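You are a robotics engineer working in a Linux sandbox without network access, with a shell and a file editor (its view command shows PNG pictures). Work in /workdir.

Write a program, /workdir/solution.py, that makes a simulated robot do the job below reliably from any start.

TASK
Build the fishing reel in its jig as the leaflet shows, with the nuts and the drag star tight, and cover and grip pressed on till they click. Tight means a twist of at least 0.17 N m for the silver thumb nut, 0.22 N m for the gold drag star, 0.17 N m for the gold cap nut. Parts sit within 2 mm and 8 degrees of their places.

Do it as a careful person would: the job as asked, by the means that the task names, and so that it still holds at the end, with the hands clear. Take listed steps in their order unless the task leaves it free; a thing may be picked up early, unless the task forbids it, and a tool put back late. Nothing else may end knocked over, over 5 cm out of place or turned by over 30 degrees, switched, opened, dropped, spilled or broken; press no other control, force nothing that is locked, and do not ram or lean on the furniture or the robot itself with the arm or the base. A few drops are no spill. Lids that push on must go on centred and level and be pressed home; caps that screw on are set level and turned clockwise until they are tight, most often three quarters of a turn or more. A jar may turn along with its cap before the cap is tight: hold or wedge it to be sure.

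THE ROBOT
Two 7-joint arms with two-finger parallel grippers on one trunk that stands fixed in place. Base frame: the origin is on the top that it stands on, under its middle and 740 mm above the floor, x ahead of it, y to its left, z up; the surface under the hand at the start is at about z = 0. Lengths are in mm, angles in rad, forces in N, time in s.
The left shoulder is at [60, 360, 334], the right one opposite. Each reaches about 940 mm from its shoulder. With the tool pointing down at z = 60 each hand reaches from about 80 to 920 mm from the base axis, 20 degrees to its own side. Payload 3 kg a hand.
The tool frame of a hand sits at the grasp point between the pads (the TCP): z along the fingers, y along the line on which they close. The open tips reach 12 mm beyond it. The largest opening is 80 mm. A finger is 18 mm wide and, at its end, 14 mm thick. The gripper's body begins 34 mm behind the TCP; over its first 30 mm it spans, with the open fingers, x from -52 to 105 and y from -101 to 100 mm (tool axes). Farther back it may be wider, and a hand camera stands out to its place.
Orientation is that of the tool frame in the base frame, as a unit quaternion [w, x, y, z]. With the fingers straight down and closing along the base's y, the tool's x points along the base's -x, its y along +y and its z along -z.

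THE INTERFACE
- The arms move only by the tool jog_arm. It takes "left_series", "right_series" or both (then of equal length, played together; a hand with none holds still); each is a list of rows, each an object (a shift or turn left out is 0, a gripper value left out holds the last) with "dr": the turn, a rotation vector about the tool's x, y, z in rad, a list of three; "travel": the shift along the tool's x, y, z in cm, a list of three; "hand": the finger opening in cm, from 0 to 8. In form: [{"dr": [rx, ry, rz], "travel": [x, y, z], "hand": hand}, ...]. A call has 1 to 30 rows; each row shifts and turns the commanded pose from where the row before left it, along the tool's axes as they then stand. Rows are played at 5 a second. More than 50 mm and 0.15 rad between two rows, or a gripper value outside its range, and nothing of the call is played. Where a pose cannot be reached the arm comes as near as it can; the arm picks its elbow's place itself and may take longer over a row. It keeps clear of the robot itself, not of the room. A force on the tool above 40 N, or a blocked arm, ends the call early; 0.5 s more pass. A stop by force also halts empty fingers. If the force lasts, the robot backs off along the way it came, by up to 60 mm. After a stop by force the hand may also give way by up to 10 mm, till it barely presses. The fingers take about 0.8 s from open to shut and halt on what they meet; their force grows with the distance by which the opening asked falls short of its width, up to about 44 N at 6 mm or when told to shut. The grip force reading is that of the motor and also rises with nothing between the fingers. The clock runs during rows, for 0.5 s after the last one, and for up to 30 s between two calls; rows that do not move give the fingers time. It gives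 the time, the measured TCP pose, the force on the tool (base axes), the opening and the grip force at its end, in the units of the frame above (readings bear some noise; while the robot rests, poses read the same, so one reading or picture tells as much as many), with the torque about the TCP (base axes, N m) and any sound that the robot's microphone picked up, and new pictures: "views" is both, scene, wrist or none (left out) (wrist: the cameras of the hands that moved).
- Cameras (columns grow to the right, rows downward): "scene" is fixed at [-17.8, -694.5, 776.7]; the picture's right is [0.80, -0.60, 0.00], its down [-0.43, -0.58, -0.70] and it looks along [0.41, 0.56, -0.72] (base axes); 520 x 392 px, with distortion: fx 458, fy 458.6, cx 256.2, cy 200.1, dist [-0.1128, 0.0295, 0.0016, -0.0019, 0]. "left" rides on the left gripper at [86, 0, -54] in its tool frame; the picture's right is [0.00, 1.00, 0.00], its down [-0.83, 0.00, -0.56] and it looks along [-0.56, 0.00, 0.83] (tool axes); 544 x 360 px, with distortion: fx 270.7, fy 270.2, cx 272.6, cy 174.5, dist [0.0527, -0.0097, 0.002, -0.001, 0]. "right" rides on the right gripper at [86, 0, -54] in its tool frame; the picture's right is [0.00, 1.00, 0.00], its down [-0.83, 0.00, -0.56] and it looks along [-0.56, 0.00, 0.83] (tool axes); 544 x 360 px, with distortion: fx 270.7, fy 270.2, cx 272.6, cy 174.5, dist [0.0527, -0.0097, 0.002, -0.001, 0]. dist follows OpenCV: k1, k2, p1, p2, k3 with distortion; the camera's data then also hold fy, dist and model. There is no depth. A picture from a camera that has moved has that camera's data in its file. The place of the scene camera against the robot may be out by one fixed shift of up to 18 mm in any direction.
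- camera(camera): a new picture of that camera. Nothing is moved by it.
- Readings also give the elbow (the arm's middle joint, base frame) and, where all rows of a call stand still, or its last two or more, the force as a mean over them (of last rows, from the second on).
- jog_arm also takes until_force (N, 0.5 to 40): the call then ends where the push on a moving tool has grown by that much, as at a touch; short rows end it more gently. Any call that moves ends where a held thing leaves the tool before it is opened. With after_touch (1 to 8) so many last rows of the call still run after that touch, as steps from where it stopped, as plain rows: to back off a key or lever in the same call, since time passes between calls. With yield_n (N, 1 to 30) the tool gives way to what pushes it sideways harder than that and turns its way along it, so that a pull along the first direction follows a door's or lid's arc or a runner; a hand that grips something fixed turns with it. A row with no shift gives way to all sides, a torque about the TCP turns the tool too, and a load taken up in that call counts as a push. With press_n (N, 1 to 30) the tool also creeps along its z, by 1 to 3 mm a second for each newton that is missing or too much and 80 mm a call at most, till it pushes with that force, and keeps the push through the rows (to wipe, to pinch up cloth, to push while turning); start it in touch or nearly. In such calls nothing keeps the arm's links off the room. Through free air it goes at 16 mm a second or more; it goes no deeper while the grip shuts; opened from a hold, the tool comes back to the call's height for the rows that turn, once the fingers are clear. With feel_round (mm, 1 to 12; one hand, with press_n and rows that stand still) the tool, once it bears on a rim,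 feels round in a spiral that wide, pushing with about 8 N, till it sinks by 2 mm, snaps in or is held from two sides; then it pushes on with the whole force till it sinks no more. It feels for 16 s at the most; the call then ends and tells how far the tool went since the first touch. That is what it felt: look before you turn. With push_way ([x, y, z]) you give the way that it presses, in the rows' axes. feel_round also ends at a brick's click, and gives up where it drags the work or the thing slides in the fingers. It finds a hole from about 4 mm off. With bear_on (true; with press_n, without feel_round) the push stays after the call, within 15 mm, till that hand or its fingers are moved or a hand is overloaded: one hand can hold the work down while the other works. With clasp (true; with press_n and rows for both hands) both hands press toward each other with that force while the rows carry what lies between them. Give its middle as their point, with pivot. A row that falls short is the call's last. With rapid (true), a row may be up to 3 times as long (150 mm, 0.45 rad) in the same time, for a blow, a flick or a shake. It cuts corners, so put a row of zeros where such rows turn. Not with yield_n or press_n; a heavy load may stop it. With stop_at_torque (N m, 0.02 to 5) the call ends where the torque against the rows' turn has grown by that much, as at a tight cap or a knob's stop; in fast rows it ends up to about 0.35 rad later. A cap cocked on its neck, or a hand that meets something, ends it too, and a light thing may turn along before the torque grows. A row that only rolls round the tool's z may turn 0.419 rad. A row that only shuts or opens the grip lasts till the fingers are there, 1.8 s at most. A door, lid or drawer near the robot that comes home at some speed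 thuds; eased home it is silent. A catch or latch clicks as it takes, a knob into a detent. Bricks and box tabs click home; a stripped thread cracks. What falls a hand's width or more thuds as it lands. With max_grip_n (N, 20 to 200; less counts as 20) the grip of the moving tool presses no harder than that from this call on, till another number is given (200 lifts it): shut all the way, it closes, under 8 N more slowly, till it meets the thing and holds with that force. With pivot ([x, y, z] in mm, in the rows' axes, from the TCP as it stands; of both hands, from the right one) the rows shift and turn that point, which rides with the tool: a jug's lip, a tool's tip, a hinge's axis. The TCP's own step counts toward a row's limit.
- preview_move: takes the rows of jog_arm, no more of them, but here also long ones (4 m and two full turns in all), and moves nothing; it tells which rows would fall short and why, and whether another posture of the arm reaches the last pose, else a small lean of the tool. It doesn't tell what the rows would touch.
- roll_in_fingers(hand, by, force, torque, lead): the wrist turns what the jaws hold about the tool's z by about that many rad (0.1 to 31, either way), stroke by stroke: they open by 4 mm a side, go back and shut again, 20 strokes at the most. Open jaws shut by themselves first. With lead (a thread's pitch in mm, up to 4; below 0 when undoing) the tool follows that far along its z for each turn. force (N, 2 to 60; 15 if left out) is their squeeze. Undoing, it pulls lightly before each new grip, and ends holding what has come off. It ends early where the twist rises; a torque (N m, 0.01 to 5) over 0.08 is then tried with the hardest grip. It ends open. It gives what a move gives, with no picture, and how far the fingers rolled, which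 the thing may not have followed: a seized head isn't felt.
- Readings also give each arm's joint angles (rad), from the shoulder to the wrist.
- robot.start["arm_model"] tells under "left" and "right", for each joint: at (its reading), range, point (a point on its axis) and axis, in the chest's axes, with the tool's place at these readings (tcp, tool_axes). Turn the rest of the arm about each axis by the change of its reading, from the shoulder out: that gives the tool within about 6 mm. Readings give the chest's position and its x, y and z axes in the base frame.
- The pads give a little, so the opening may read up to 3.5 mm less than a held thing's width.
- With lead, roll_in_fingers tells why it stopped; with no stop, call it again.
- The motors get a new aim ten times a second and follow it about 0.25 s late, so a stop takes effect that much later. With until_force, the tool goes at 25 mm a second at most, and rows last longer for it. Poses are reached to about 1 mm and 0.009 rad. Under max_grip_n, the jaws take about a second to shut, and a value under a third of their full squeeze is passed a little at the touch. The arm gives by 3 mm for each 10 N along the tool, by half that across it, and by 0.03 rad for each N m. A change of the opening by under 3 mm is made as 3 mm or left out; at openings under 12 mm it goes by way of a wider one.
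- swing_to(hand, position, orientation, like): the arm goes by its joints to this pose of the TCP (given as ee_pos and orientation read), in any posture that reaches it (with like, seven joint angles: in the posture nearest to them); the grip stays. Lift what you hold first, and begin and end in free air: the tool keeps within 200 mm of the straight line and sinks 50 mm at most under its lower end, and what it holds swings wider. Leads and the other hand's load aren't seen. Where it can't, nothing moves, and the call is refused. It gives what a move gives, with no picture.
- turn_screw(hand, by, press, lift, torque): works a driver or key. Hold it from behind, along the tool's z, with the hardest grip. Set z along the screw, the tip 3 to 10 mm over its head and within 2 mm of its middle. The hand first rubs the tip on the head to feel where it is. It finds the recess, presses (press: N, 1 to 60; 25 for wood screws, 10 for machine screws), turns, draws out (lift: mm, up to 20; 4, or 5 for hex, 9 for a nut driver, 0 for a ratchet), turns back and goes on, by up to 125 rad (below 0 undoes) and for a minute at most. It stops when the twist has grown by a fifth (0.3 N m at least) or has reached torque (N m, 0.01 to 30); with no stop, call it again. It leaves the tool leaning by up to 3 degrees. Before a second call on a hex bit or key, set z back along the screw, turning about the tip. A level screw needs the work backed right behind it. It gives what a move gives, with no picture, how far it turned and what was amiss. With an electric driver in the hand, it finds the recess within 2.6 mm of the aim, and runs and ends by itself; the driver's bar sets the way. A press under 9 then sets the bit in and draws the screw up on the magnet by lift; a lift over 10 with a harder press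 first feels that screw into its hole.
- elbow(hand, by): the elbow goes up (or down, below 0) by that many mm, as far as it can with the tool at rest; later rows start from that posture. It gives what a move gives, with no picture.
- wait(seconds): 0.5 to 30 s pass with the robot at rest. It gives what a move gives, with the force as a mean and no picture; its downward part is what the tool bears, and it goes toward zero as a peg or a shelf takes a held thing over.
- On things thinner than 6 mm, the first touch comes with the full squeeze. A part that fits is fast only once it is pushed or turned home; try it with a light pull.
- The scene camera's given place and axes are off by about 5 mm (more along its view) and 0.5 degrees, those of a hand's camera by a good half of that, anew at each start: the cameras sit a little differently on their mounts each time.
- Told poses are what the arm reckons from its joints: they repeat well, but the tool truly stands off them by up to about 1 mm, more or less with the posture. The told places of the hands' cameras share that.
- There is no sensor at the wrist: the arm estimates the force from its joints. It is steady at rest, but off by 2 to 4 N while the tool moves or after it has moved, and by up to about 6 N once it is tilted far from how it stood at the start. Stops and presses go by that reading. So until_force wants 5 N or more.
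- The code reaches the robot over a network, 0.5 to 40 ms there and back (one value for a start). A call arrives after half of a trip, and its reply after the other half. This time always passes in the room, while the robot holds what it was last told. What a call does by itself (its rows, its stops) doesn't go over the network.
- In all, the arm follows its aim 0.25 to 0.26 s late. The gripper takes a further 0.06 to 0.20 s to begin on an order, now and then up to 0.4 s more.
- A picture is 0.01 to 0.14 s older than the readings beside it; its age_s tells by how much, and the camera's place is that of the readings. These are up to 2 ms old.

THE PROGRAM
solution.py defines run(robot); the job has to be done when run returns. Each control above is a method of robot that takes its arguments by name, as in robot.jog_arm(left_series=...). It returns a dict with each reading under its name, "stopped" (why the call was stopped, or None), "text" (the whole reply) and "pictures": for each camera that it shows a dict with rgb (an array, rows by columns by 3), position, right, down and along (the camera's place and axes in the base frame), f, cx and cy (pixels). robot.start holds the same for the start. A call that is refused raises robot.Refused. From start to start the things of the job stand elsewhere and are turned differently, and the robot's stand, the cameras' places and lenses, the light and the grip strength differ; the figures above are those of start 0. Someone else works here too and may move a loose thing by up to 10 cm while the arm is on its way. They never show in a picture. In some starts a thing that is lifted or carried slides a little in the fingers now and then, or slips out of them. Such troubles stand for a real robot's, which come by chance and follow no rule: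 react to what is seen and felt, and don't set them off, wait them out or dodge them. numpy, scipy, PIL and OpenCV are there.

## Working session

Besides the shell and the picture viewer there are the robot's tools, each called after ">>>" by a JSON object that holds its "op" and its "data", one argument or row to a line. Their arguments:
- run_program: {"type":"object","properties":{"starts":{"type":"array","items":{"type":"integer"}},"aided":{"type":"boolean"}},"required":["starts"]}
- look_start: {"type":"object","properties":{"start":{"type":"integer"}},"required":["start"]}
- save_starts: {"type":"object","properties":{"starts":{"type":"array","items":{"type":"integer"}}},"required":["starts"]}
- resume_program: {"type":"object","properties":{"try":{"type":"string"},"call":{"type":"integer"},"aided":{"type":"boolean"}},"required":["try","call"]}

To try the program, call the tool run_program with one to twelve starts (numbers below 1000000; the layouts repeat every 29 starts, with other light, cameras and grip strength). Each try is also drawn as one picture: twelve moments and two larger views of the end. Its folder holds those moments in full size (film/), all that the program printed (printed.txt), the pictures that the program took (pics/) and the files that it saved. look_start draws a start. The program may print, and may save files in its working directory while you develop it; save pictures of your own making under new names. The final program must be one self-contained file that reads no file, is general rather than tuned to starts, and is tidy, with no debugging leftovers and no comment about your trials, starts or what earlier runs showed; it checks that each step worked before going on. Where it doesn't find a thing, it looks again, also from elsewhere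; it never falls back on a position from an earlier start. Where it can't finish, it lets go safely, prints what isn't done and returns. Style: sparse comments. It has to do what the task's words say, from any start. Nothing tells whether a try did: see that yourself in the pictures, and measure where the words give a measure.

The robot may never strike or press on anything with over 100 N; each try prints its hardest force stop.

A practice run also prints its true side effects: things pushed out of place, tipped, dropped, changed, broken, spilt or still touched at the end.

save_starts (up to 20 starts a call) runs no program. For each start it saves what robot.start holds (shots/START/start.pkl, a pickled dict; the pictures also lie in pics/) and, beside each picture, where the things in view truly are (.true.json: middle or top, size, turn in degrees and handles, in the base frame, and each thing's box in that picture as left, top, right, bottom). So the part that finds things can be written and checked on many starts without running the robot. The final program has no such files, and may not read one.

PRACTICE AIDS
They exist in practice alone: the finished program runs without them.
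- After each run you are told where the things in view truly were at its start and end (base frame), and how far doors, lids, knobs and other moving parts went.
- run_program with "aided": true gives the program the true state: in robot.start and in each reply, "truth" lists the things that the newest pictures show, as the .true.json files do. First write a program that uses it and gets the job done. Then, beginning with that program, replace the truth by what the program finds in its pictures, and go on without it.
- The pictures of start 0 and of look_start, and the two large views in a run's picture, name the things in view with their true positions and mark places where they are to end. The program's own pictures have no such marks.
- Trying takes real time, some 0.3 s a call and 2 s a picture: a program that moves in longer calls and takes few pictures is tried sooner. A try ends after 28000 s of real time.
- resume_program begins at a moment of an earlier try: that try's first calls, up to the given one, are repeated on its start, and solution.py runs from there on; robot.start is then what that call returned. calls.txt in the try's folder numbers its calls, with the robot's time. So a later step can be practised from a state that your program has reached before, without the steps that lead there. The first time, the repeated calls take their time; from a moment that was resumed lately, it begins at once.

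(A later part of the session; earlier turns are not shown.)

```bash
cd /workdir/dev; cat geo.py shape.py parts.py steps.py
```

```text
from collections import namedtuple
from functools import cache, cached_property, reduce
from itertools import product

import cv2
import numpy as np
from scipy import ndimage
from scipy.optimize import linear_sum_assignment
from scipy.sparse.csgraph import dijkstra
from scipy.spatial import ConvexHull, cKDTree
from scipy.spatial.transform import Rotation

X, Y, Z = np.eye(3)
DOWN = np.diag([-1.0, 1.0, -1.0])
deg = np.radians


def unit(v):
    return v / np.maximum(np.linalg.norm(v, axis=-1, keepdims=True), 1e-9)


def wrap(a, period=2 * np.pi):
    return (a + period / 2) % period - period / 2


def skew(v):
    return np.array([[0, -v[2], v[1]], [v[2], 0, -v[0]], [-v[1], v[0], 0]])


def turn(v):
    return Rotation.from_rotvec(np.array(v, float)).as_matrix()


def rotvec(rot):
    return Rotation.from_matrix(rot).as_rotvec()


def align(a, b):
    """The smallest turn that takes the direction a to b."""
    axis = np.cross(a, b)
    angle = np.arctan2(np.linalg.norm(axis), np.dot(a, b))
    return turn(unit(axis if axis.any() else np.cross(a, [0.6, 0.8, 0.1])) * angle)


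def pose(place=(0, 0, 0), rot=np.eye(3)):
    t = np.tile(np.eye(4), (*np.broadcast_shapes(np.shape(place)[:-1], rot.shape[:-2]), 1, 1))
    t[..., :3, :3], t[..., :3, 3] = rot, place
    return t


def spin(angle):
    return pose(rot=turn(np.multiply.outer(angle, Z)))


def inv(t):
    return np.linalg.inv(t)


def apply(t, points):
    return points @ t[:3, :3].T + t[:3, 3]


def shifted(t, by):
    return pose(t[..., :3, 3] + by, t[..., :3, :3])


def tilt_of(t):
    return np.arccos(np.clip(t[..., 2, 2], -1, 1))


def yaw_of(t):
    return np.arctan2(t[1, 0] - t[0, 1], t[0, 0] + t[1, 1])


def lattice(*axes):
    return np.stack(np.meshgrid(*axes, indexing="ij"), -1).astype(float)
GOLD, SILVER, BLACK, BRAID, WOOD, OTHER = range(6)
OUTLOOKS = np.array([[np.sqrt(1 - z * z) * np.cos(2.39996 * i), np.sqrt(1 - z * z) * np.sin(2.39996 * i), z]
                     for i, z in enumerate(np.linspace(-1, 1, 240))])


def circle(r, x=0.0, y=0.0):
    a = np.linspace(0, 2 * np.pi, int(np.clip(4 * r, 20, 120)), endpoint=False)
    return np.c_[x + r * np.cos(a), y + r * np.sin(a)]


def oblong(dx, dy, x=0.0, y=0.0):
    return np.array([[-dx, -dy], [dx, -dy], [dx, dy], [-dx, dy]]) / 2 + [x, y]


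def hull(*outlines):
    return cv2.convexHull(np.vstack(outlines).astype(np.float32))[:, 0].astype(float)


def prism(material, outline, foot, top):
    return material, outline, np.array([[0.0, foot], [0.0, top]])


def lathe(material, *profile, at=(0.0, 0.0)):
    """A turned body from (radius, height) pairs, bottom first."""
    widest = max(r for r, _ in profile)
    return material, circle(widest, *at), np.array(profile, float) - [widest, 0]


def rod(material, radius, foot, top, at=(0.0, 0.0)):
    return lathe(material, (radius, foot), (radius, top), at=at)


class Shape:
    """A body made of upright convex solids; one without a material cuts a hole."""

    def __init__(self, *solids, cell=0.5, detail=90):
        self.cell, self.detail, self.slab = cell, detail, int(solids[0][0] == WOOD)
        self.clouds = [np.vstack([np.c_[o + grow * unit(o - o.mean(0)), np.full(len(o), z)] for grow, z in profile[k:k + 2]])
                       for material, o, profile in solids if material is not None for k in range(len(profile) - 1)]
        corners = np.vstack(self.clouds)
        wrapping = ConvexHull(corners)
        self.corners, self.facets = corners[wrapping.vertices], np.unique(wrapping.equations.round(3), axis=0)
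        self.low, self.high = corners.min(0), corners.max(0)
        self.middle, self.radius = (self.low + self.high) / 2, np.linalg.norm(self.high - self.low) / 2
        self.origin = self.low - 2 * cell
        self.grid = np.full(np.ceil((self.high - self.low) / cell).astype(int) + 4, -1, np.int8)
        x, y, z = (self.origin[i] + (np.arange(n) + 0.5) * cell for i, n in enumerate(self.grid.shape))
        rows = []
        for material, outline, profile in solids:
            sides = np.c_[np.roll(outline, -1, 0) - outline, np.zeros(len(outline))]
            normals = unit(np.cross(sides, Z))
            outside = reduce(np.maximum, ((x[:, None] - p[0]) * n[0] + (y - p[1]) * n[1] for p, n in zip(outline, normals)))
            grown = np.interp(z, profile[:, 1], profile[:, 0], -np.inf, -np.inf)
            self.grid[outside[..., None] < grown] = -1 if material is None else material
            rows += self.edges_of(outline, sides, normals, profile, -1 if material is None else 1)
        self.keep_open_edges(np.array(rows))
        self.sample_skin()
        self.sketches = {}

    @cached_property
    def rests(self):
        """The directions that point down when the body lies still on a flat top."""
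        centre = self.origin + (np.argwhere(self.grid >= 0).mean(0) + 0.5) * self.cell
        normals, levels = self.facets[:, :3], self.facets[:, 3]
        feet = centre - (normals @ centre + levels)[:, None] * normals
        return unit(normals[(feet @ normals.T + levels).max(1) < 0.05])

    def material(self, points):
        index = np.clip(((points - self.origin) / self.cell).astype(int), 0, np.array(self.grid.shape) - 1)
        return self.grid[index[..., 0], index[..., 1], index[..., 2]]

    def edges_of(self, outline, sides, normals, profile, sign):
        """Rows of point, tangent, the two faces' normals, sharpness and length."""
        def spread(length):
            n = max(1, round(length / (3 * self.cell)))
            return [((i + 0.5) / n, length / n) for i in range(n)]

        rises = np.diff(profile, axis=0)
        slopes = np.vstack([[0, -1], unit(rises[:, ::-1] * [1, -1]), [0, 1]])
        rows, round_one = [], np.ptp(profile[:, 0]) > 0
        for start, side, normal, before in zip(np.c_[outline, 0 * outline[:, 0]], sides, normals, np.roll(normals, 1, 0)):
            faces, last = (sign * slopes @ [n, Z] for n in (normal, before))
            for k, level in enumerate(profile @ [normal, Z]):
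                size = 1 + round_one * profile[k, 0] / (np.ptp(outline[:, 0]) / 2)
                rows += [[*(start + t * side + level), *unit(side), *faces[k], *faces[k + 1], 1, length * size]
                         for t, length in spread(np.linalg.norm(side))]
            for k in np.flatnonzero(rises[:, 1] > 0):
                foot, way = np.array([profile[k], rises[k]]) @ [unit(normal + before), Z]
                rows += [[*(start + foot + t * way), *unit(way), *faces[k + 1], *last[k + 1], normal @ before < 0.75, length]
                         for t, length in spread(np.linalg.norm(way))]
        return rows

    def keep_open_edges(self, rows):
        point, a, b, sharp = rows[:, :3], rows[:, 6:9].copy(), rows[:, 9:12].copy(), rows[:, 12] > 0
        lap = np.where(sharp, (a * b).sum(1), 0)[:, None]
        a, b = (1.3 * self.cell * (p - lap * q) / (1 - lap ** 2) for p, q in ((a, b), (b, a)))
        around = np.array([self.material(point + i * a + j * b) for i in (-1, 1) for j in (-1, 1)])
        count = (around >= 0).sum(0)
        for which, odd_one, flip in ((3, around[1] < 0, 6), (3, around[2] < 0, 9), (1, around[1] >= 0, 9), (1, around[2] >= 0, 6)):
            rows[(count == which) & odd_one & sharp, flip:flip + 3] *= -1
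        mixed = (count == 2) & (around.max(0) != np.where(around < 0, 9, around).min(0))
        keep = np.where(sharp, (count % 2 == 1) | mixed, (around[0] >= 0) & (around[3] < 0))
        self.point, self.tangent, self.face_a, self.face_b = np.split(rows[keep, :12], 4, 1)
        self.sharp, self.length, self.inner = sharp[keep], rows[keep, 13], (sharp & (count > 1))[keep]

    def sample_skin(self):
        solid = self.grid >= 0
        points = self.origin + (np.argwhere(solid & ~ndimage.binary_erosion(solid)) + 0.5) * self.cell
        spacing = max(1.5, self.cell * np.sqrt(len(points) / 1500))
        mixed = np.random.default_rng(0).permutation(len(points))
        _, keep, count = np.unique(points[mixed] // spacing, axis=0, return_index=True, return_counts=True)
        self.skin, self.skin_area = points[mixed[keep]], count * self.cell ** 2
        offsets = np.argwhere(np.ones((5, 5, 5))) - 2
        self.skin_normal = unit((self.material(self.skin[:, None] + offsets * self.cell) < 0) @ offsets.astype(float))
        self.skin_material = self.material(self.skin)
        rims = self.point[self.sharp & ~self.inner]
        shell = np.vstack([rims[np.unique(rims // (4 * self.cell), axis=0, return_index=True)[1]],
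                           self.skin[np.unique(self.skin // 3.5, axis=0, return_index=True)[1]]])
        self.shell = shell[shell[:, 2] > self.clouds[0][:, 2].max() + 1] if self.slab else shell

    def hides(self, points, eye):
        """Whether the body stands between these points and the eye, all in its own frame."""
        way = unit(eye - points)
        with np.errstate(divide="ignore", invalid="ignore"):
            a, b = (self.low - points) / way, (self.high - points) / way
        near = np.maximum(np.nanmax(np.minimum(a, b), 1), 0)
        far = np.minimum(np.nanmin(np.maximum(a, b), 1), np.linalg.norm(eye - points, axis=1))
        hit = near < far
        if hit.any():
            steps = np.linspace(0, 1, int(np.clip((far - near)[hit].max() / 1.5, 3, 60)))
            along = near[hit, None] + (far - near)[hit, None] * steps
            hit[hit] = (self.material(points[hit, None] + along[..., None] * way[hit, None]) >= 0).any(1)
        return hit

    def seen_edges(self, eye):
        """The edge points in view, and which of them lie on an outline."""
        way = eye - self.point
        a, b = (way * self.face_a).sum(1) > 0, (way * self.face_b).sum(1) > 0
        index = np.flatnonzero(np.where(self.inner, a & b, np.where(self.sharp, a | b, a != b)))
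        off = self.point[index] + 1.6 * self.cell * unit(self.face_a[index] + self.face_b[index])
        index = index[~self.hides(off, eye)]
        return index, (a != b)[index]

    def seen_skin(self, eye):
        """The skin points in view, and the area that each one shows."""
        facing = (unit(eye - self.skin) * self.skin_normal).sum(1)
        index = np.flatnonzero(facing > 0.1)
        index = index[~self.hides(self.skin[index] + 2.5 * self.cell * self.skin_normal[index], eye)]
        return index, (facing * self.skin_area)[index]

    def sketch(self, outlook):
        """A few skin and edge points as seen from one of the outlooks: point, normal or tangent, material, weight."""
        if outlook not in self.sketches:
            eye, rows = self.middle + (250 + self.radius) * OUTLOOKS[outlook], []
            skin, area = self.seen_skin(eye)
            edges, outline = self.seen_edges(eye)
            length = self.length[edges] * np.linalg.norm(np.cross(self.tangent[edges], OUTLOOKS[outlook]), axis=1)
            for table, weight in ((np.c_[self.skin, self.skin_normal, self.skin_material][skin], area),
                                  (np.c_[self.point, self.tangent, self.length][edges], length * 3 * self.cell * (1 + outline))):
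                picks = np.searchsorted(np.cumsum(weight), (np.arange(self.detail) + 0.5) / self.detail * weight.sum())
                rows.append(np.c_[table[picks], np.full(self.detail, weight.sum() / self.detail)])
            self.sketches[outlook] = np.vstack(rows).astype(np.float32)
        return self.sketches[outlook]
def polar(r, angle):
    return r * np.cos(deg(angle)), r * np.sin(deg(angle))


LONG_RODS, SHORT_RODS = [polar(44, 110), polar(44, -110)], [polar(44, 30), polar(44, -30)]
SHAFT, PIN, TUBES = (-25.0, 0.0), (62.0, 0.0), [(0.0, 22.0), (0.0, -22.0)]
STAR_ARMS = [hull(circle(3.6, 9, 0), circle(4.3, 22.7, 0)) @ turn(Z * a)[:2, :2].T for a in deg(np.arange(0, 360, 72))]


def bore(top, at=(0.0, 0.0), radius=3.1, chamfer=1.5):
    return lathe(None, (radius + chamfer, 0), (radius, chamfer), (radius, top - chamfer), (radius + chamfer, top), at=at)


SOLIDS = {
    "bush": [lathe(GOLD, (7.3, 0), (7.3, 6.7), (11, 6.7), (11, 16)), lathe(None, (3.3, 0), (3.3, 14.3), (5, 16))],
    "spool": [lathe(SILVER, (3, 0), (3, 5.2), (35.5, 5.2), (35.5, 7.2), (28.7, 10.2), (28.7, 61.5), (35.5, 65), (35.5, 67)),
              rod(BRAID, 28.7, 10.2, 61.5), lathe(None, (28.3, 62.7), (34, 67)),
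              lathe(SILVER, (7.2, 62.7), (7.2, 71.8), (3.1, 71.8), (3.1, 91.5))],
    "pillar": [rod(SILVER, 6.5, 0, 64), bore(64)],
    "foot": [*(rod(SILVER, 6.5, 0, 64, at) for at in TUBES), prism(SILVER, oblong(5, 44, 3), 20, 44),
             prism(SILVER, oblong(12, 20, 11), 24, 40), prism(SILVER, oblong(3.5, 91.5, 17.7), 23, 41),
             *(bore(64, at) for at in TUBES)],
    "head plate": [rod(BLACK, 52, 0, 9), rod(GOLD, 52, 3.5, 5.5), rod(SILVER, 6, 9, 58, SHAFT), prism(SILVER, oblong(7.8, 5.8, *SHAFT), 58, 65.5),
                   rod(SILVER, 2.8, 65.5, 74.6, SHAFT), *(rod(None, 2.9, 0, 9, at) for at in LONG_RODS + SHORT_RODS + [(0, 0)])],
    "nut": [lathe(SILVER, (7, 0), (7, 4), (12.6, 4), (12.6, 14)), rod(None, 2.7, 0, 14)],
    "gear": [rod(GOLD, 16.7, 0, 10), bore(10, radius=6.2, chamfer=1)],
    "pinion": [rod(SILVER, 6.5, 0, 12), bore(12, radius=3.2, chamfer=1)],
    "black washer": [rod(BLACK, 15, 0, 2.5), rod(None, 6.1, 0, 2.5)],
    "steel washer": [rod(SILVER, 15, 0, 3), rod(None, 6.3, 0, 3)],
    "sleeve": [lathe(SILVER, (15, 0), (15, 2), (9, 2), (9, 17)), rod(None, 6, 0, 17)],
    "cover": [prism(BLACK, hull(circle(21.4), circle(11.2, 25)), 0, 25), prism(None, hull(circle(19), circle(9, 25)), 0, 22),
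              rod(None, 9.4, 0, 25)],
    "star": [rod(GOLD, 10.4, 0, 11.7), *(prism(GOLD, arm, 2, 10.7) for arm in STAR_ARMS), rod(None, 5.8, 0, 12)],
    "crank": [prism(SILVER, hull(circle(9, -15), circle(9, *PIN)), 0, 8), prism(None, oblong(8.3, 6.3), 0, 8),
              rod(SILVER, 2.8, 8, 29.5, PIN)],
    "cap": [lathe(GOLD, (12.4, 0), (12.4, 10.3), (9.2, 14)), rod(None, 3, 0, 10)],
    "grip": [lathe(BLACK, (7.5, 0), (7.5, 5), (11, 5), (13.4, 8), (13.4, 28), (9.4, 32)), rod(None, 3.1, 0, 24)],
    "jig": [prism(WOOD, hull(*(circle(6, x, y) for x in (-66.5, 66.5) for y in (-66.5, 66.5))), 0, 18),
            rod(BLACK, 51.8, 18, 27), rod(None, 7.8, 20, 27), *(rod(SILVER, 2.7, 27, 110, at) for at in LONG_RODS),
            *(rod(SILVER, 2.7, 27, 97.5, at) for at in SHORT_RODS),
            *(rod(SILVER, 6.1, 18, 24.3, polar(59, a)) for a in (45, 135, 225, 315))],
    "left board": [prism(WOOD, oblong(220, 320), 0, 10), prism(WOOD, oblong(8, 16, -61, 100), 10, 33),
                   rod(WOOD, 10, 10, 18, (-70, -125)), rod(WOOD, 11, 10, 24, (55, 110)),
                   *(rod(WOOD, 2.4, 10, 22, at) for at in ((-72, -60.5), (-72, -5.5), (-78, 78), (-78, 122)))],
    "right board": [prism(WOOD, oblong(220, 320), 0, 10), *(prism(WOOD, oblong(26, 8, 68, y), 10, 18) for y in (-100, -64)),
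                    *(lathe(WOOD, (10, 10), (10, 18), (4.5, 18), (4.5, 22), at=(-5, y)) for y in (125, 55, -15)),
                    rod(WOOD, 2.5, 10, 15, (-75, 125))],
    "post": [rod(BLACK, 51, 0, 75), prism(BLACK, oblong(112, 60, 20), 75, 108), prism(BLACK, oblong(90, 56, -55), 100, 400)],
    "arm base": [prism(OTHER, hull(circle(72), oblong(26, 192, -8), oblong(2, 136, -140)), 0, 27),
                 prism(OTHER, hull(circle(66), oblong(40, 160, -30), oblong(2, 130, -140)), 27, 80)],
    "leaflet": [prism(OTHER, np.array([[0.0, 0], [193, 0], [134, 265]]), -210, 210)],
}

SEATS = {"pillar": (0, [(-72, -60.5, 10), (-72, -5.5, 10)]), "steel washer": (1, [(-5, 55, 18)]),
         "black washer": (1, [(-5, 125, 18), (-5, -15, 18)])}
LARGE = ["spool", "head plate", "foot", "crank", "cover", "star"]
SMALL = ["bush", "gear", "cap", "pillar", "pillar", "nut", "nut", "pinion", "steel washer", "sleeve",
         "black washer", "black washer", "grip"]


@cache
def shape_of(kind):
    coarse = {"post": 3.0, "arm base": 3.0, "leaflet": 4.0, "left board": 1.0, "right board": 1.0}
    return Shape(*SOLIDS[kind], cell=coarse.get(kind, 0.5), detail=500 if kind in ("jig", *coarse) else 90)
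# A line along which the pads may close on a part, and the directions from which they may do so.
Site = namedtuple("Site", "at width low high azimuths cost", defaults=((0,), 0.0))
AROUND, ACROSS = tuple(range(0, 360, 20)), (0, 180)
SITES = {
    "bush": [Site((0, 0), 22, 6.7, 16)],
    "spool": [Site((0, 0), 6.2, 72, 91), Site((0, 0), 71, 65, 67, cost=3)],
    "pillar": [Site((0, 0), 13, 40, 64)],
    "foot": [Site((0, 0), 57, 40, 64, ACROSS), *(Site(at, 13, 44, 64, AROUND, 4) for at in TUBES)],
    "head plate": [Site(SHAFT, 12, 25, 57, AROUND)],
    "nut": [Site((0, 0), 25, 4, 14)],
    "gear": [Site((0, 0), 34, 0, 10)],
    "pinion": [Site((0, 0), 13.6, 0, 12)],
    "black washer": [Site((0, 0), 30, 0, 2.5)],
    "steel washer": [Site((0, 0), 30, 0, 3)],
    "sleeve": [Site((0, 0), 18, 2, 17)],
    "cover": [Site((0, 0), 43, 5, 25, ACROSS), Site((0, 0), 43, 5, 25, (20, 160, 200, 340), 1)],
    "star": [Site((7, 0), 52, 2, 10.7, ACROSS)],
    "crank": [*(Site((x, 0), 18, 0, 8, ACROSS, abs(x - 14) / 15) for x in (14, 0, 32)), Site(PIN, 5.6, 10, 29, AROUND, 5)],
    "cap": [Site((0, 0), 24.8, 0, 10.3)],
    "grip": [Site((0, 0), 26.8, 8, 28)],
}
SPINS = {"foot": 1, "head plate": 1, "cover": 1, "crank": 1, "star": 5}
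REVERSIBLE = ("pillar", "foot", "gear", "pinion", "black washer", "steel washer")

# The leaflet's steps. Heights are over the bench: where the part ends, and where it first meets its host.
Step = namedtuple("Step", "kind host at seat entry lean drop finish", defaults=(0, 0, None))
STEPS = [
    Step("bush", "jig", (0, 0), 21, 27.5, -8),
    Step("spool", "jig", (0, 0), 24.3, 37, 15),
    Step("foot", "jig", (polar(44, 30)[0], 0), 27.6, 97.5, 60, 50),
    *(Step("pillar", "jig", at, 27.6, 111, 15, 25) for at in LONG_RODS),
    Step("head plate", "jig", (0, 0), 91.7, 116, 15),
    *(Step("nut", "head plate", at, 101.7, 111, finish="screw") for at in LONG_RODS),
    Step("pinion", "head plate", (0, 0), 101.7, 116, 30, 3),
    Step("gear", "head plate", SHAFT, 101.7, 150, 30, 20),
    Step("black washer", "head plate", SHAFT, 111.7, 150, 30, 15),
    Step("steel washer", "head plate", SHAFT, 114.2, 150, 30, 15),
    Step("black washer", "head plate", SHAFT, 117, 150, 30, 15),
    Step("sleeve", "head plate", SHAFT, 119.5, 150, 30, 10),
    Step("cover", "head plate", SHAFT, 101.7, 116, 15, finish="click"),
    Step("star", "head plate", SHAFT, 136.5, 150, finish="screw"),
    Step("crank", "head plate", SHAFT, 150, 157.5, 15),
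    Step("cap", "head plate", SHAFT, 158, 166.6, finish="screw"),
    Step("grip", "crank", PIN, 158, 179.5, finish="click"),
]


def usual_down(kind):
    return X if kind == "foot" else -Z


@cache
def twins(kind, spins=None):
    """The turns of a part's own frame that leave it looking the same."""
    turns = spin(np.linspace(0, 2 * np.pi, spins or SPINS.get(kind, 36), endpoint=False))
    flip = pose(Z * shape_of(kind).high[2], turn(X * np.pi))
    return np.vstack([turns, flip @ turns]) if kind in REVERSIBLE else turns
```

```bash
cd /workdir/dev; cat view.py hand.py kin.py room.py
```

```text
def sample(image, pixels, how=cv2.INTER_LINEAR):
    return cv2.remap(image, pixels.astype(np.float32), None, how, borderMode=cv2.BORDER_REPLICATE)


def blur(image, sigma):
    return cv2.GaussianBlur(image.astype(np.float32), (0, 0), sigma)


def above(value, level, width):
    return np.clip((value - level) / (2 * width) + 0.5, 0, 1)


def white_of(picture):
    """The camera's colour cast, read from the open grey fingers in the picture's corners."""
    corners = np.log(blur(picture["rgb"], 1.5) + 6)[-25:, np.r_[:60, -60:0]].reshape(-1, 3)
    grey = corners[corners.mean(1) >= np.median(corners.mean(1))].mean(0)
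    return np.exp(np.clip(grey - grey.mean(), -0.12, 0.12)).astype(np.float32)


class View:
    """One picture of a hand camera."""

    def __init__(self, picture, hand, tool, gap, mount, white):
        self.hand, self.tool, self.gap, self.mount = hand, tool, gap, mount
        self.rgb, self.white = picture["rgb"], white
        self.size = np.array(self.rgb.shape[1::-1])
        self.focal = np.array([picture["f"], picture.get("fy", picture["f"])])
        self.centre = np.array([picture["cx"], picture["cy"]])
        self.dist = np.array(picture.get("dist", np.zeros(5)), float)
        axes = Rotation.from_matrix(np.c_[picture["right"], picture["down"], picture["along"]]).as_matrix()
        self.told = pose(picture["position"], axes)
        self.tone = np.log(blur(self.rgb, 0.6) / white + 14) @ np.float32([[0.33, 1.3, 0.6], [0.34, -1.3, 0.6], [0.33, 0, -1.2]])
        self.bare = np.pad(np.ones(self.size[::-1] - 4, np.uint8), 2)
        self.free = self.bare

    @property
    def frame(self):
        return self.told @ self.mount

    @property
    def eye(self):
        return self.frame[:3, 3]

    def project(self, points):
        return self.pixels(apply(inv(self.frame), points))

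    def pixels(self, p):
        depth = np.maximum(p[..., 2], 1e-3)
        x, y = np.clip(p[..., 0] / depth, -1.5, 1.5), np.clip(p[..., 1] / depth, -1.5, 1.5)
        k1, k2, p1, p2, k3 = self.dist.tolist()
        r = x * x + y * y
        radial = 1 + r * (k1 + r * (k2 + r * k3))
        bent = [x * radial + 2 * p1 * x * y + p2 * (r + 2 * x * x), y * radial + 2 * p2 * x * y + p1 * (r + 2 * y * y)]
        return np.stack(bent, -1) * self.focal.astype(p.dtype) + self.centre.astype(p.dtype)

    def rays(self, pixels):
        plain = (np.reshape(pixels, (-1, 1, 2)).astype(float) - self.centre) / self.focal
        plain = cv2.undistortPoints(plain, np.eye(3), self.dist)[:, 0]
        return unit(np.c_[plain, np.ones(len(plain))]) @ self.frame[:3, :3].T

    def cells(self, pixels):
        """Row and column of each pixel; those outside the picture get its rim, which is never free."""
        index = np.clip(pixels + 0.5, 0, self.size - 1).astype(np.int32)
        return index[..., 1], index[..., 0]

    def frames(self, points, radius=0.0):
        """Whether balls round these points reach into the picture."""
        p = apply(inv(self.frame), points)
        return (np.abs(p[..., :2]) < p[..., 2:] * self.size / self.focal / 2 + radius).all(-1) & (p[..., 2] > 0)

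    def shows(self, points):
        return (self.free[self.cells(self.project(points))] > 0) & self.frames(points)

    def cover(self, mask, points, margin):
        """Blank the outline of a convex cloud of points."""
        p = apply(inv(self.frame), points)
        if not self.frames(points).all():
            ends = p[::max(1, len(p) // 8)]
            p = np.vstack([p, np.linspace(ends[:, None], ends[None], 25).reshape(-1, 3)])
        p = p[p[:, 2] > 5]
        if len(p):
            outline = cv2.convexHull(np.round(self.pixels(p)).astype(np.int32))
            cv2.fillConvexPoly(mask, outline, 0)
            if margin:
                cv2.polylines(mask, [outline], True, 0, 2 * margin)

    def screen(self, things, target=None):
        """Leave out the pixels of these things, or only of their pieces that may hide the target."""
        self.free = self.bare.copy()
        limit, level = (np.linalg.norm(target.middle - self.eye), target.points[:, 2].min() + 2) if target else (np.inf, -np.inf)
        for thing in things:
            if thing.kind.endswith("board") or not self.frames(thing.middle, 1.5 * thing.shape.radius):
                continue
            for cloud in thing.shape.clouds[thing.shape.slab:]:
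                cloud = apply(thing.pose, cloud)
                if np.linalg.norm(cloud.mean(0) - self.eye) < limit and cloud[:, 2].max() > level:
                    self.cover(self.free, cloud, round(1.5 + thing.shape.cell))

    @cached_property
    def evidence(self):
        """Per pixel, from -100 to 100: each material facing up and facing aside, then edges of 8 slants."""
        light = np.log(blur(self.rgb, 0.6) / self.white + 8)
        red, blue, light = light[..., 0] - light[..., 1], light[..., 2] - light[..., 1], light.mean(2)
        mat = above(-red, 0.08, 0.03) * above(red, -0.45, 0.1) * above(blue, -0.3, 0.05)
        wood = above(red, 0.1, 0.03) * above(-blue, 0.2, 0.04) * above(blue, -0.6, 0.05)
        ground = (mat + wood)[::4, ::4] + 1e-3
        level = blur(ground * (light - 0.33 * wood)[::4, ::4], 10) / blur(ground, 10)
        light = light - cv2.resize(level, self.size)
        grey = above(-np.hypot(red + 0.01, np.minimum(blue, np.maximum(blue - 0.08, 0))), -0.085, 0.035)
        bright, dark = above(light, 0.6, 0.15), above(-light, 0.75, 0.25)
        gold = above(red, -0.03, 0.05) * np.maximum(above(-blue, 0.6, 0.06), above(-blue, 0.17, 0.05) * above(light, 0.72, 0.08))
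        braid = above(-red, 0.45, 0.1)
        silver = np.maximum(grey * above(light, 0.2, 0.15), bright * (1 - gold) * above(blue, -0.17, 0.04))
        black = np.maximum(grey * above(-light, -0.7, 0.15), 0.8 * dark * (1 - gold) * (1 - braid))
        plain = (mat + wood) * above(light - 0.33 * wood, -0.3, 0.15)
        maps = [2 * gold - 1, np.maximum(2 * gold - 1, 0.6 * dark - 0.6),
                2 * silver - 1, np.maximum(grey, silver) * 0.8 - 0.2 * plain - np.maximum(gold, braid),
                2 * black - 1, 2 * black - 1, 2 * braid - 1, np.maximum(2 * braid - 1, dark - 1),
                wood - mat, np.maximum(wood - mat, dark - 1), 1 - 2 * mat, 1 - 2 * (mat + wood)]
        across, down = (cv2.Sobel(self.tone, -1, i, 1 - i, scale=0.125) for i in (1, 0))
        xx, xy, yy = ((a * b).sum(2) for a, b in ((across, across), (across, down), (down, down)))
        for angle in np.arange(8) * np.pi / 8:
            c, s = np.float32([np.cos(angle), np.sin(angle)])
            steep = np.sqrt(np.maximum(c * c * xx + 2 * c * s * xy + s * s * yy, 0))
            steep = np.maximum(steep - 1.2 * np.sqrt(np.maximum(xx + yy - steep ** 2, 0)) - 0.015, 0)
            maps.append(1.6 * blur(steep / (steep + 0.08), 0.6) - 0.35)
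        return (100 * np.clip(np.dstack(maps), -1, 1)).astype(np.int8)

    def edge_offsets(self, pixels, normals, reach):
        """Distance along each normal to the likeliest edge, and how strong that edge is."""
        steps = np.arange(-reach - 1, reach + 1.1, 0.5)
        across = normals[:, ::-1] * [1, -1]
        line = pixels[:, None] + steps[:, None] * normals[:, None]
        profile = sum(sample(self.tone, line + s * across[:, None], cv2.INTER_CUBIC) for s in (-1, 0, 1)) / 3
        slope = np.linalg.norm(profile[:, 2:] - profile[:, :-2], axis=2)
        left, mid, right = slope[:, :-2], slope[:, 1:-1], slope[:, 2:]
        steps = steps[2:-2]
        merit = np.where((mid >= left) & (mid >= right), mid / (mid + 0.15), 0) * np.exp(-0.7 * (steps / reach) ** 2)
        pick = np.arange(len(pixels)), merit.argmax(1)
        shift = 0.25 * (right[pick] - left[pick]) / np.maximum(2 * mid[pick] - left[pick] - right[pick], 1e-6)
        return steps[pick[1]] + np.clip(shift, -0.25, 0.25), mid[pick] * (merit[pick] > 0)
CAMERA, CAMERA_AXIS = np.array([86.0, 0, -54]), unit(np.array([-0.563, 0, 0.826]))

# Boxes in the tool frame: middle, half sizes, pitch. A finger's y counts from its pad.
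BODY_BOXES = [((0, 0, -44), (18.5, 103, 10), 0), ((0, 0, -65), (21, 104, 11), 0), ((0, 0, -97), (25, 104, 21), 0),
              ((-40, 0, -64), (13, 16.5, 19), 0), ((93, 0, -67), (13, 13, 13), -0.6), ((55, 0, -86), (33, 5, 5), -0.35),
              ((0, 22, -143), (46, 70, 28), 0)]
FINGER_BOXES = [((0, 7.8, 2.1), (9.2, 7.8, 10.1), 0), ((0, 15, -14), (10, 7, 6), 0), ((0, 19, -27), (10.5, 7, 7), 0)]
CORNERS = np.argwhere(np.ones((2, 2, 2))) * 2.0 - 1
BODY_CORNERS = np.vstack([CORNERS * half @ turn(Y * pitch).T + middle for middle, half, pitch in BODY_BOXES])


def box_distance(points, boxes):
    least = np.full(points.shape[:-1], np.inf, np.float32)
    for middle, half, pitch in boxes:
        x, y, z = (points[..., i] - np.float32(middle[i]) for i in range(3))
        if pitch:
            c, s = np.float32([np.cos(pitch), np.sin(pitch)])
            x, z = c * x - s * z, s * x + c * z
        x, y, z = (np.abs(v) - np.float32(h) for v, h in zip((x, y, z), half))
        outside = np.sqrt(np.maximum(x, 0) ** 2 + np.maximum(y, 0) ** 2 + np.maximum(z, 0) ** 2)
        least = np.minimum(least, outside + np.minimum(np.maximum(np.maximum(x, y), z), 0))
    return least


def hand_distance(points, gap):
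    """Distance of points in the tool frame from the hand."""
    beside = points.copy()
    beside[..., 1] = np.abs(points[..., 1]) - gap / 2
    return np.minimum(box_distance(points, BODY_BOXES), box_distance(beside, FINGER_BOXES))


def finger_clouds(gap):
    return [(CORNERS * half + middle + Y * gap / 2) * [1, side, 1] for middle, half, _ in FINGER_BOXES for side in (1, -1)]


def into_tools(tools, points):
    return ((points - tools[:, None, :3, 3]) @ tools[:, :3, :3]).astype(np.float32)


def from_tools(tools, points):
    return points @ tools[:, :3, :3].mT + tools[:, None, :3, 3]


def link_balls(chain, q):
    """The arm as balls: the first 6 stand with the base, then come upper arm, elbow, forearm and wrist."""
    tool, p, a = chain.forward(q)
    shoulder, elbow, wrist = p[:, 0], p[:, 3], p[:, 4]
    foot, bend = shoulder * [1, 1, 0], wrist + unit(a[:, 4]) * ((elbow - wrist) * a[:, 4]).sum(1, keepdims=True)
    balls = [(foot + [-10, 0, 30], 88), (foot + Z * 100, 75), (foot + Z * 175, 62), (foot + Z * 250, 68),
             (shoulder + 55 * a[:, 1], 66), (shoulder - 55 * a[:, 1], 66)]
    balls += [(shoulder + t * (p[:, 2] - shoulder), 64) for t in (0.35, 0.6, 0.85)]
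    balls += [(elbow + s * a[:, 3], 62) for s in (-50, 50)]
    balls += [(wrist + t * (bend - wrist), 60) for t in (0.9, 0.7, 0.5, 0.3)]
    balls += [(wrist + s * a[:, 5], 54) for s in (-45, 45)]
    balls += [(tool[:, :3, 3] - d * tool[:, :3, 2], 48) for d in (185, 240)]
    return tool, np.stack([b[0] for b in balls], 1), np.array([b[1] for b in balls], float)


def view_poses(target, distances, slopes, headings):
    """Tool poses whose camera looks at the target, sloping from the vertical."""
    tools = []
    for distance, slope, heading in product(distances, slopes, headings):
        rot = turn(Z * deg(heading)) @ turn(Y * (np.arcsin(-CAMERA_AXIS[0]) - deg(slope))) @ DOWN
        tools.append(pose(target - rot @ (CAMERA + distance * CAMERA_AXIS), rot))
    return np.array(tools)
class Chain:
    """Kinematics of one arm, for batches of postures."""

    def __init__(self, model, chest_pos, chest_axes):
        axes = np.array(chest_axes, float)
        self.at = np.array(model["at"])
        self.low, self.high = np.array(model["range"]).T
        self.point = np.array(model["point"]) @ axes + chest_pos
        self.axis = unit(np.array(model["axis"]) @ axes)
        self.tool = pose(np.array(model["tcp"]) @ axes + chest_pos, (np.array(model["tool_axes"]) @ axes).T)

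    def forward(self, q):
        """Tool poses, and the place and axis of each joint."""
        q = np.atleast_2d(q)
        rot, shift = np.tile(np.eye(3), (len(q), 1, 1)), np.zeros((len(q), 3))
        points, axes = [], []
        for j in range(7):
            points.append(rot @ self.point[j] + shift)
            axes.append(rot @ self.axis[j])
            k, a = skew(self.axis[j]), (q[:, j] - self.at[j])[:, None, None]
            rot = rot @ (np.eye(3) + np.sin(a) * k + (1 - np.cos(a)) * (k @ k))
            shift = points[-1] - rot @ self.point[j]
        tool = np.tile(np.eye(4), (len(q), 1, 1))
        tool[:, :3, :3] = rot @ self.tool[:3, :3]
        tool[:, :3, 3] = rot @ self.tool[:3, 3] + shift
        return tool, np.stack(points, 1), np.stack(axes, 1)

    def slack(self, q):
        return np.minimum(q - self.low, self.high - q)

    def solve(self, goals, seed=None, swivel=None, rounds=45):
        """Postures for tool poses and their distance from the joint stops (below 0: out of reach)."""
        goals = np.reshape(goals, (-1, 4, 4))
        q = self.guess(goals, swivel) if seed is None else np.array(np.broadcast_to(seed, (len(goals), 7)))
        for i in range(rounds):
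            tool, points, axes = self.forward(q)
            miss = np.hstack([(goals[:, :3, 3] - tool[:, :3, 3]) / 300, rotvec(goals[:, :3, :3] @ tool[:, :3, :3].mT)])
            jac = np.concatenate([np.cross(axes, tool[:, None, :3, 3] - points) / 300, axes], 2).mT
            ease = np.clip(self.slack(q) / 0.25, 0.02, 1)[:, :, None]
            inverse = ease * jac.mT @ np.linalg.inv(jac @ (ease * jac.mT) + 1e-4 * np.eye(6))
            wish = np.zeros_like(q)
            if i < rounds - 6:
                wish = 0.5 * (np.exp((self.low - q) / 0.2) - np.exp((q - self.high) / 0.2))
                if swivel is not None:
                    wish[:, 2] += 0.3 * (swivel - q[:, 2])
            step = wish + (inverse @ (miss - (jac @ wish[..., None])[..., 0])[..., None])[..., 0]
            step /= np.maximum(1, np.abs(step).max(1, keepdims=True) / 0.35)
            q = np.clip(q + step, self.low, self.high)
        return q, np.where(np.linalg.norm(miss, axis=1) < 0.002, self.slack(q).min(1), -1)

    def guess(self, goals, swivel):
        reach = goals[:, :3, 3] - 200 * goals[:, :3, 2] - self.point[0]
        q = np.tile([0, -0.2, 0, 2.3, 0, 1.1, 0.0], (len(goals), 1))
        q[:, 0] = np.arctan2(reach[:, 1], np.maximum(reach[:, 0], 30)) * self.axis[0, 2] - 0.8 * swivel
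        q[:, 2] = swivel
        tool, _, axes = self.forward(q)
        x, want = tool[:, :3, 0], goals[:, :3, 0]
        roll = np.arctan2((np.cross(x, want) * axes[:, 6]).sum(1), (x * want).sum(1))
        middle = (self.low[6] + self.high[6]) / 2
        q[:, 6] = np.clip(middle + wrap(roll - middle), self.low[6] + 0.1, self.high[6] - 0.1)
        return q
class Thing:
    def __init__(self, kind, place, score=0.0):
        self.kind, self.shape, self.pose, self.score = kind, shape_of(kind), place, score
        self.moves = 0

    @property
    def middle(self):
        return apply(self.pose, self.shape.middle)

    @property
    def points(self):
        return apply(self.pose, self.shape.shell)

    def touches(self, other):
        return (np.linalg.norm(self.middle - other.middle) < self.shape.radius + other.shape.radius + 3
                and cKDTree(other.points).query(self.points[::2], distance_upper_bound=3.5)[0].min() < 3.5)

    def meets(self, other):
        """Whether a good part of either body lies within the other's outline."""
        return any((apply(inv(b.pose) @ a.pose, a.shape.skin[::5]) @ b.shape.facets[:, :3].T + b.shape.facets[:, 3] < 3)
                   .all(1).mean() > 0.3 for a, b in ((self, other), (other, self)) if np.linalg.norm(a.middle - b.middle) < 90)


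class Room:
    """What is known to stand on the bench."""

    def __init__(self):
        self.jig = self.leaflet = None
        self.trunk, self.boards, self.parts, self.built = [Thing("post", pose())], [], [], []
        self.mat = np.array([[0.0, -500], [630, 590]])

    def things(self, without=()):
        return [t for t in (self.jig, self.leaflet, *self.trunk, *self.boards, *self.parts, *self.built)
                if t and t not in without]

    def seats(self, kind):
        board, spots = SEATS.get(kind, (0, []))
        return apply(self.boards[board].pose, np.reshape(spots, (-1, 3)))

    def floor(self, points, margin=0.0):
        """Height of the flat top under each point."""
        height = np.zeros(points.shape[:-1])
        for slab in filter(None, (*self.boards, self.jig)):
            corner = slab.shape.clouds[0].max(0)
            over = (np.abs(apply(inv(slab.pose), points)[..., :2]) < corner[:2] + margin).all(-1)
            height = np.where(over, np.maximum(height, corner[2]), height)
        return height

    def plain_floor(self, thing, same):
        """The height on which a thing must rest squarely, if it has nothing to lean on."""
        for seat in self.seats(thing.kind):
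            if np.linalg.norm(thing.middle - thing.shape.middle - seat) < 3.5:
                return None if any(thing.touches(t) for t in self.parts if t is not same) else seat[2]
        heights = np.r_[self.floor(thing.points, 2), self.floor(thing.points, -2)]
        if np.ptp(heights) == 0 and not any(thing.touches(t) for t in self.things([same])):
            return heights[0]

    def wall_distance(self, points):
        return (self.mat[1] - points[..., :2]).min(-1)

    def on_bench(self, points):
        return ((points[..., :2] > self.mat[0]) & (points[..., :2] < self.mat[1])).all(-1)

    def points(self, without=()):
        return np.vstack([thing.points for thing in self.things(without)])

    def hand_room(self, tools, gap, points, cap=20.0):
        """For each tool pose: the hand's distance from things and walls, and its height over the flat tops."""
        room, over = np.full((2, len(tools)), cap)
        for boxes, corners, spare in ((BODY_BOXES, BODY_CORNERS, 1), (FINGER_BOXES, np.vstack(finger_clouds(gap)), 0)):
            corners = from_tools(tools, corners)
            over = np.minimum(over, (corners[..., 2] - self.floor(corners, 2)).min(1) - spare)
            room = np.minimum(room, self.wall_distance(corners).min(1) - 5)
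            for i in range(0, len(tools), 16):
                box = corners[i:i + 16].reshape(-1, 3)
                near = points[((points > box.min(0) - cap) & (points < box.max(0) + cap)).all(1)]
                if len(near):
                    near = into_tools(tools[i:i + 16], near[::2] if spare and len(near) > 600 else near)
                    if not spare:
                        near[..., 1] = np.abs(near[..., 1]) - gap / 2
                    room[i:i + 16] = np.minimum(room[i:i + 16], box_distance(near, boxes).min(1) - spare)
        return room, over
```

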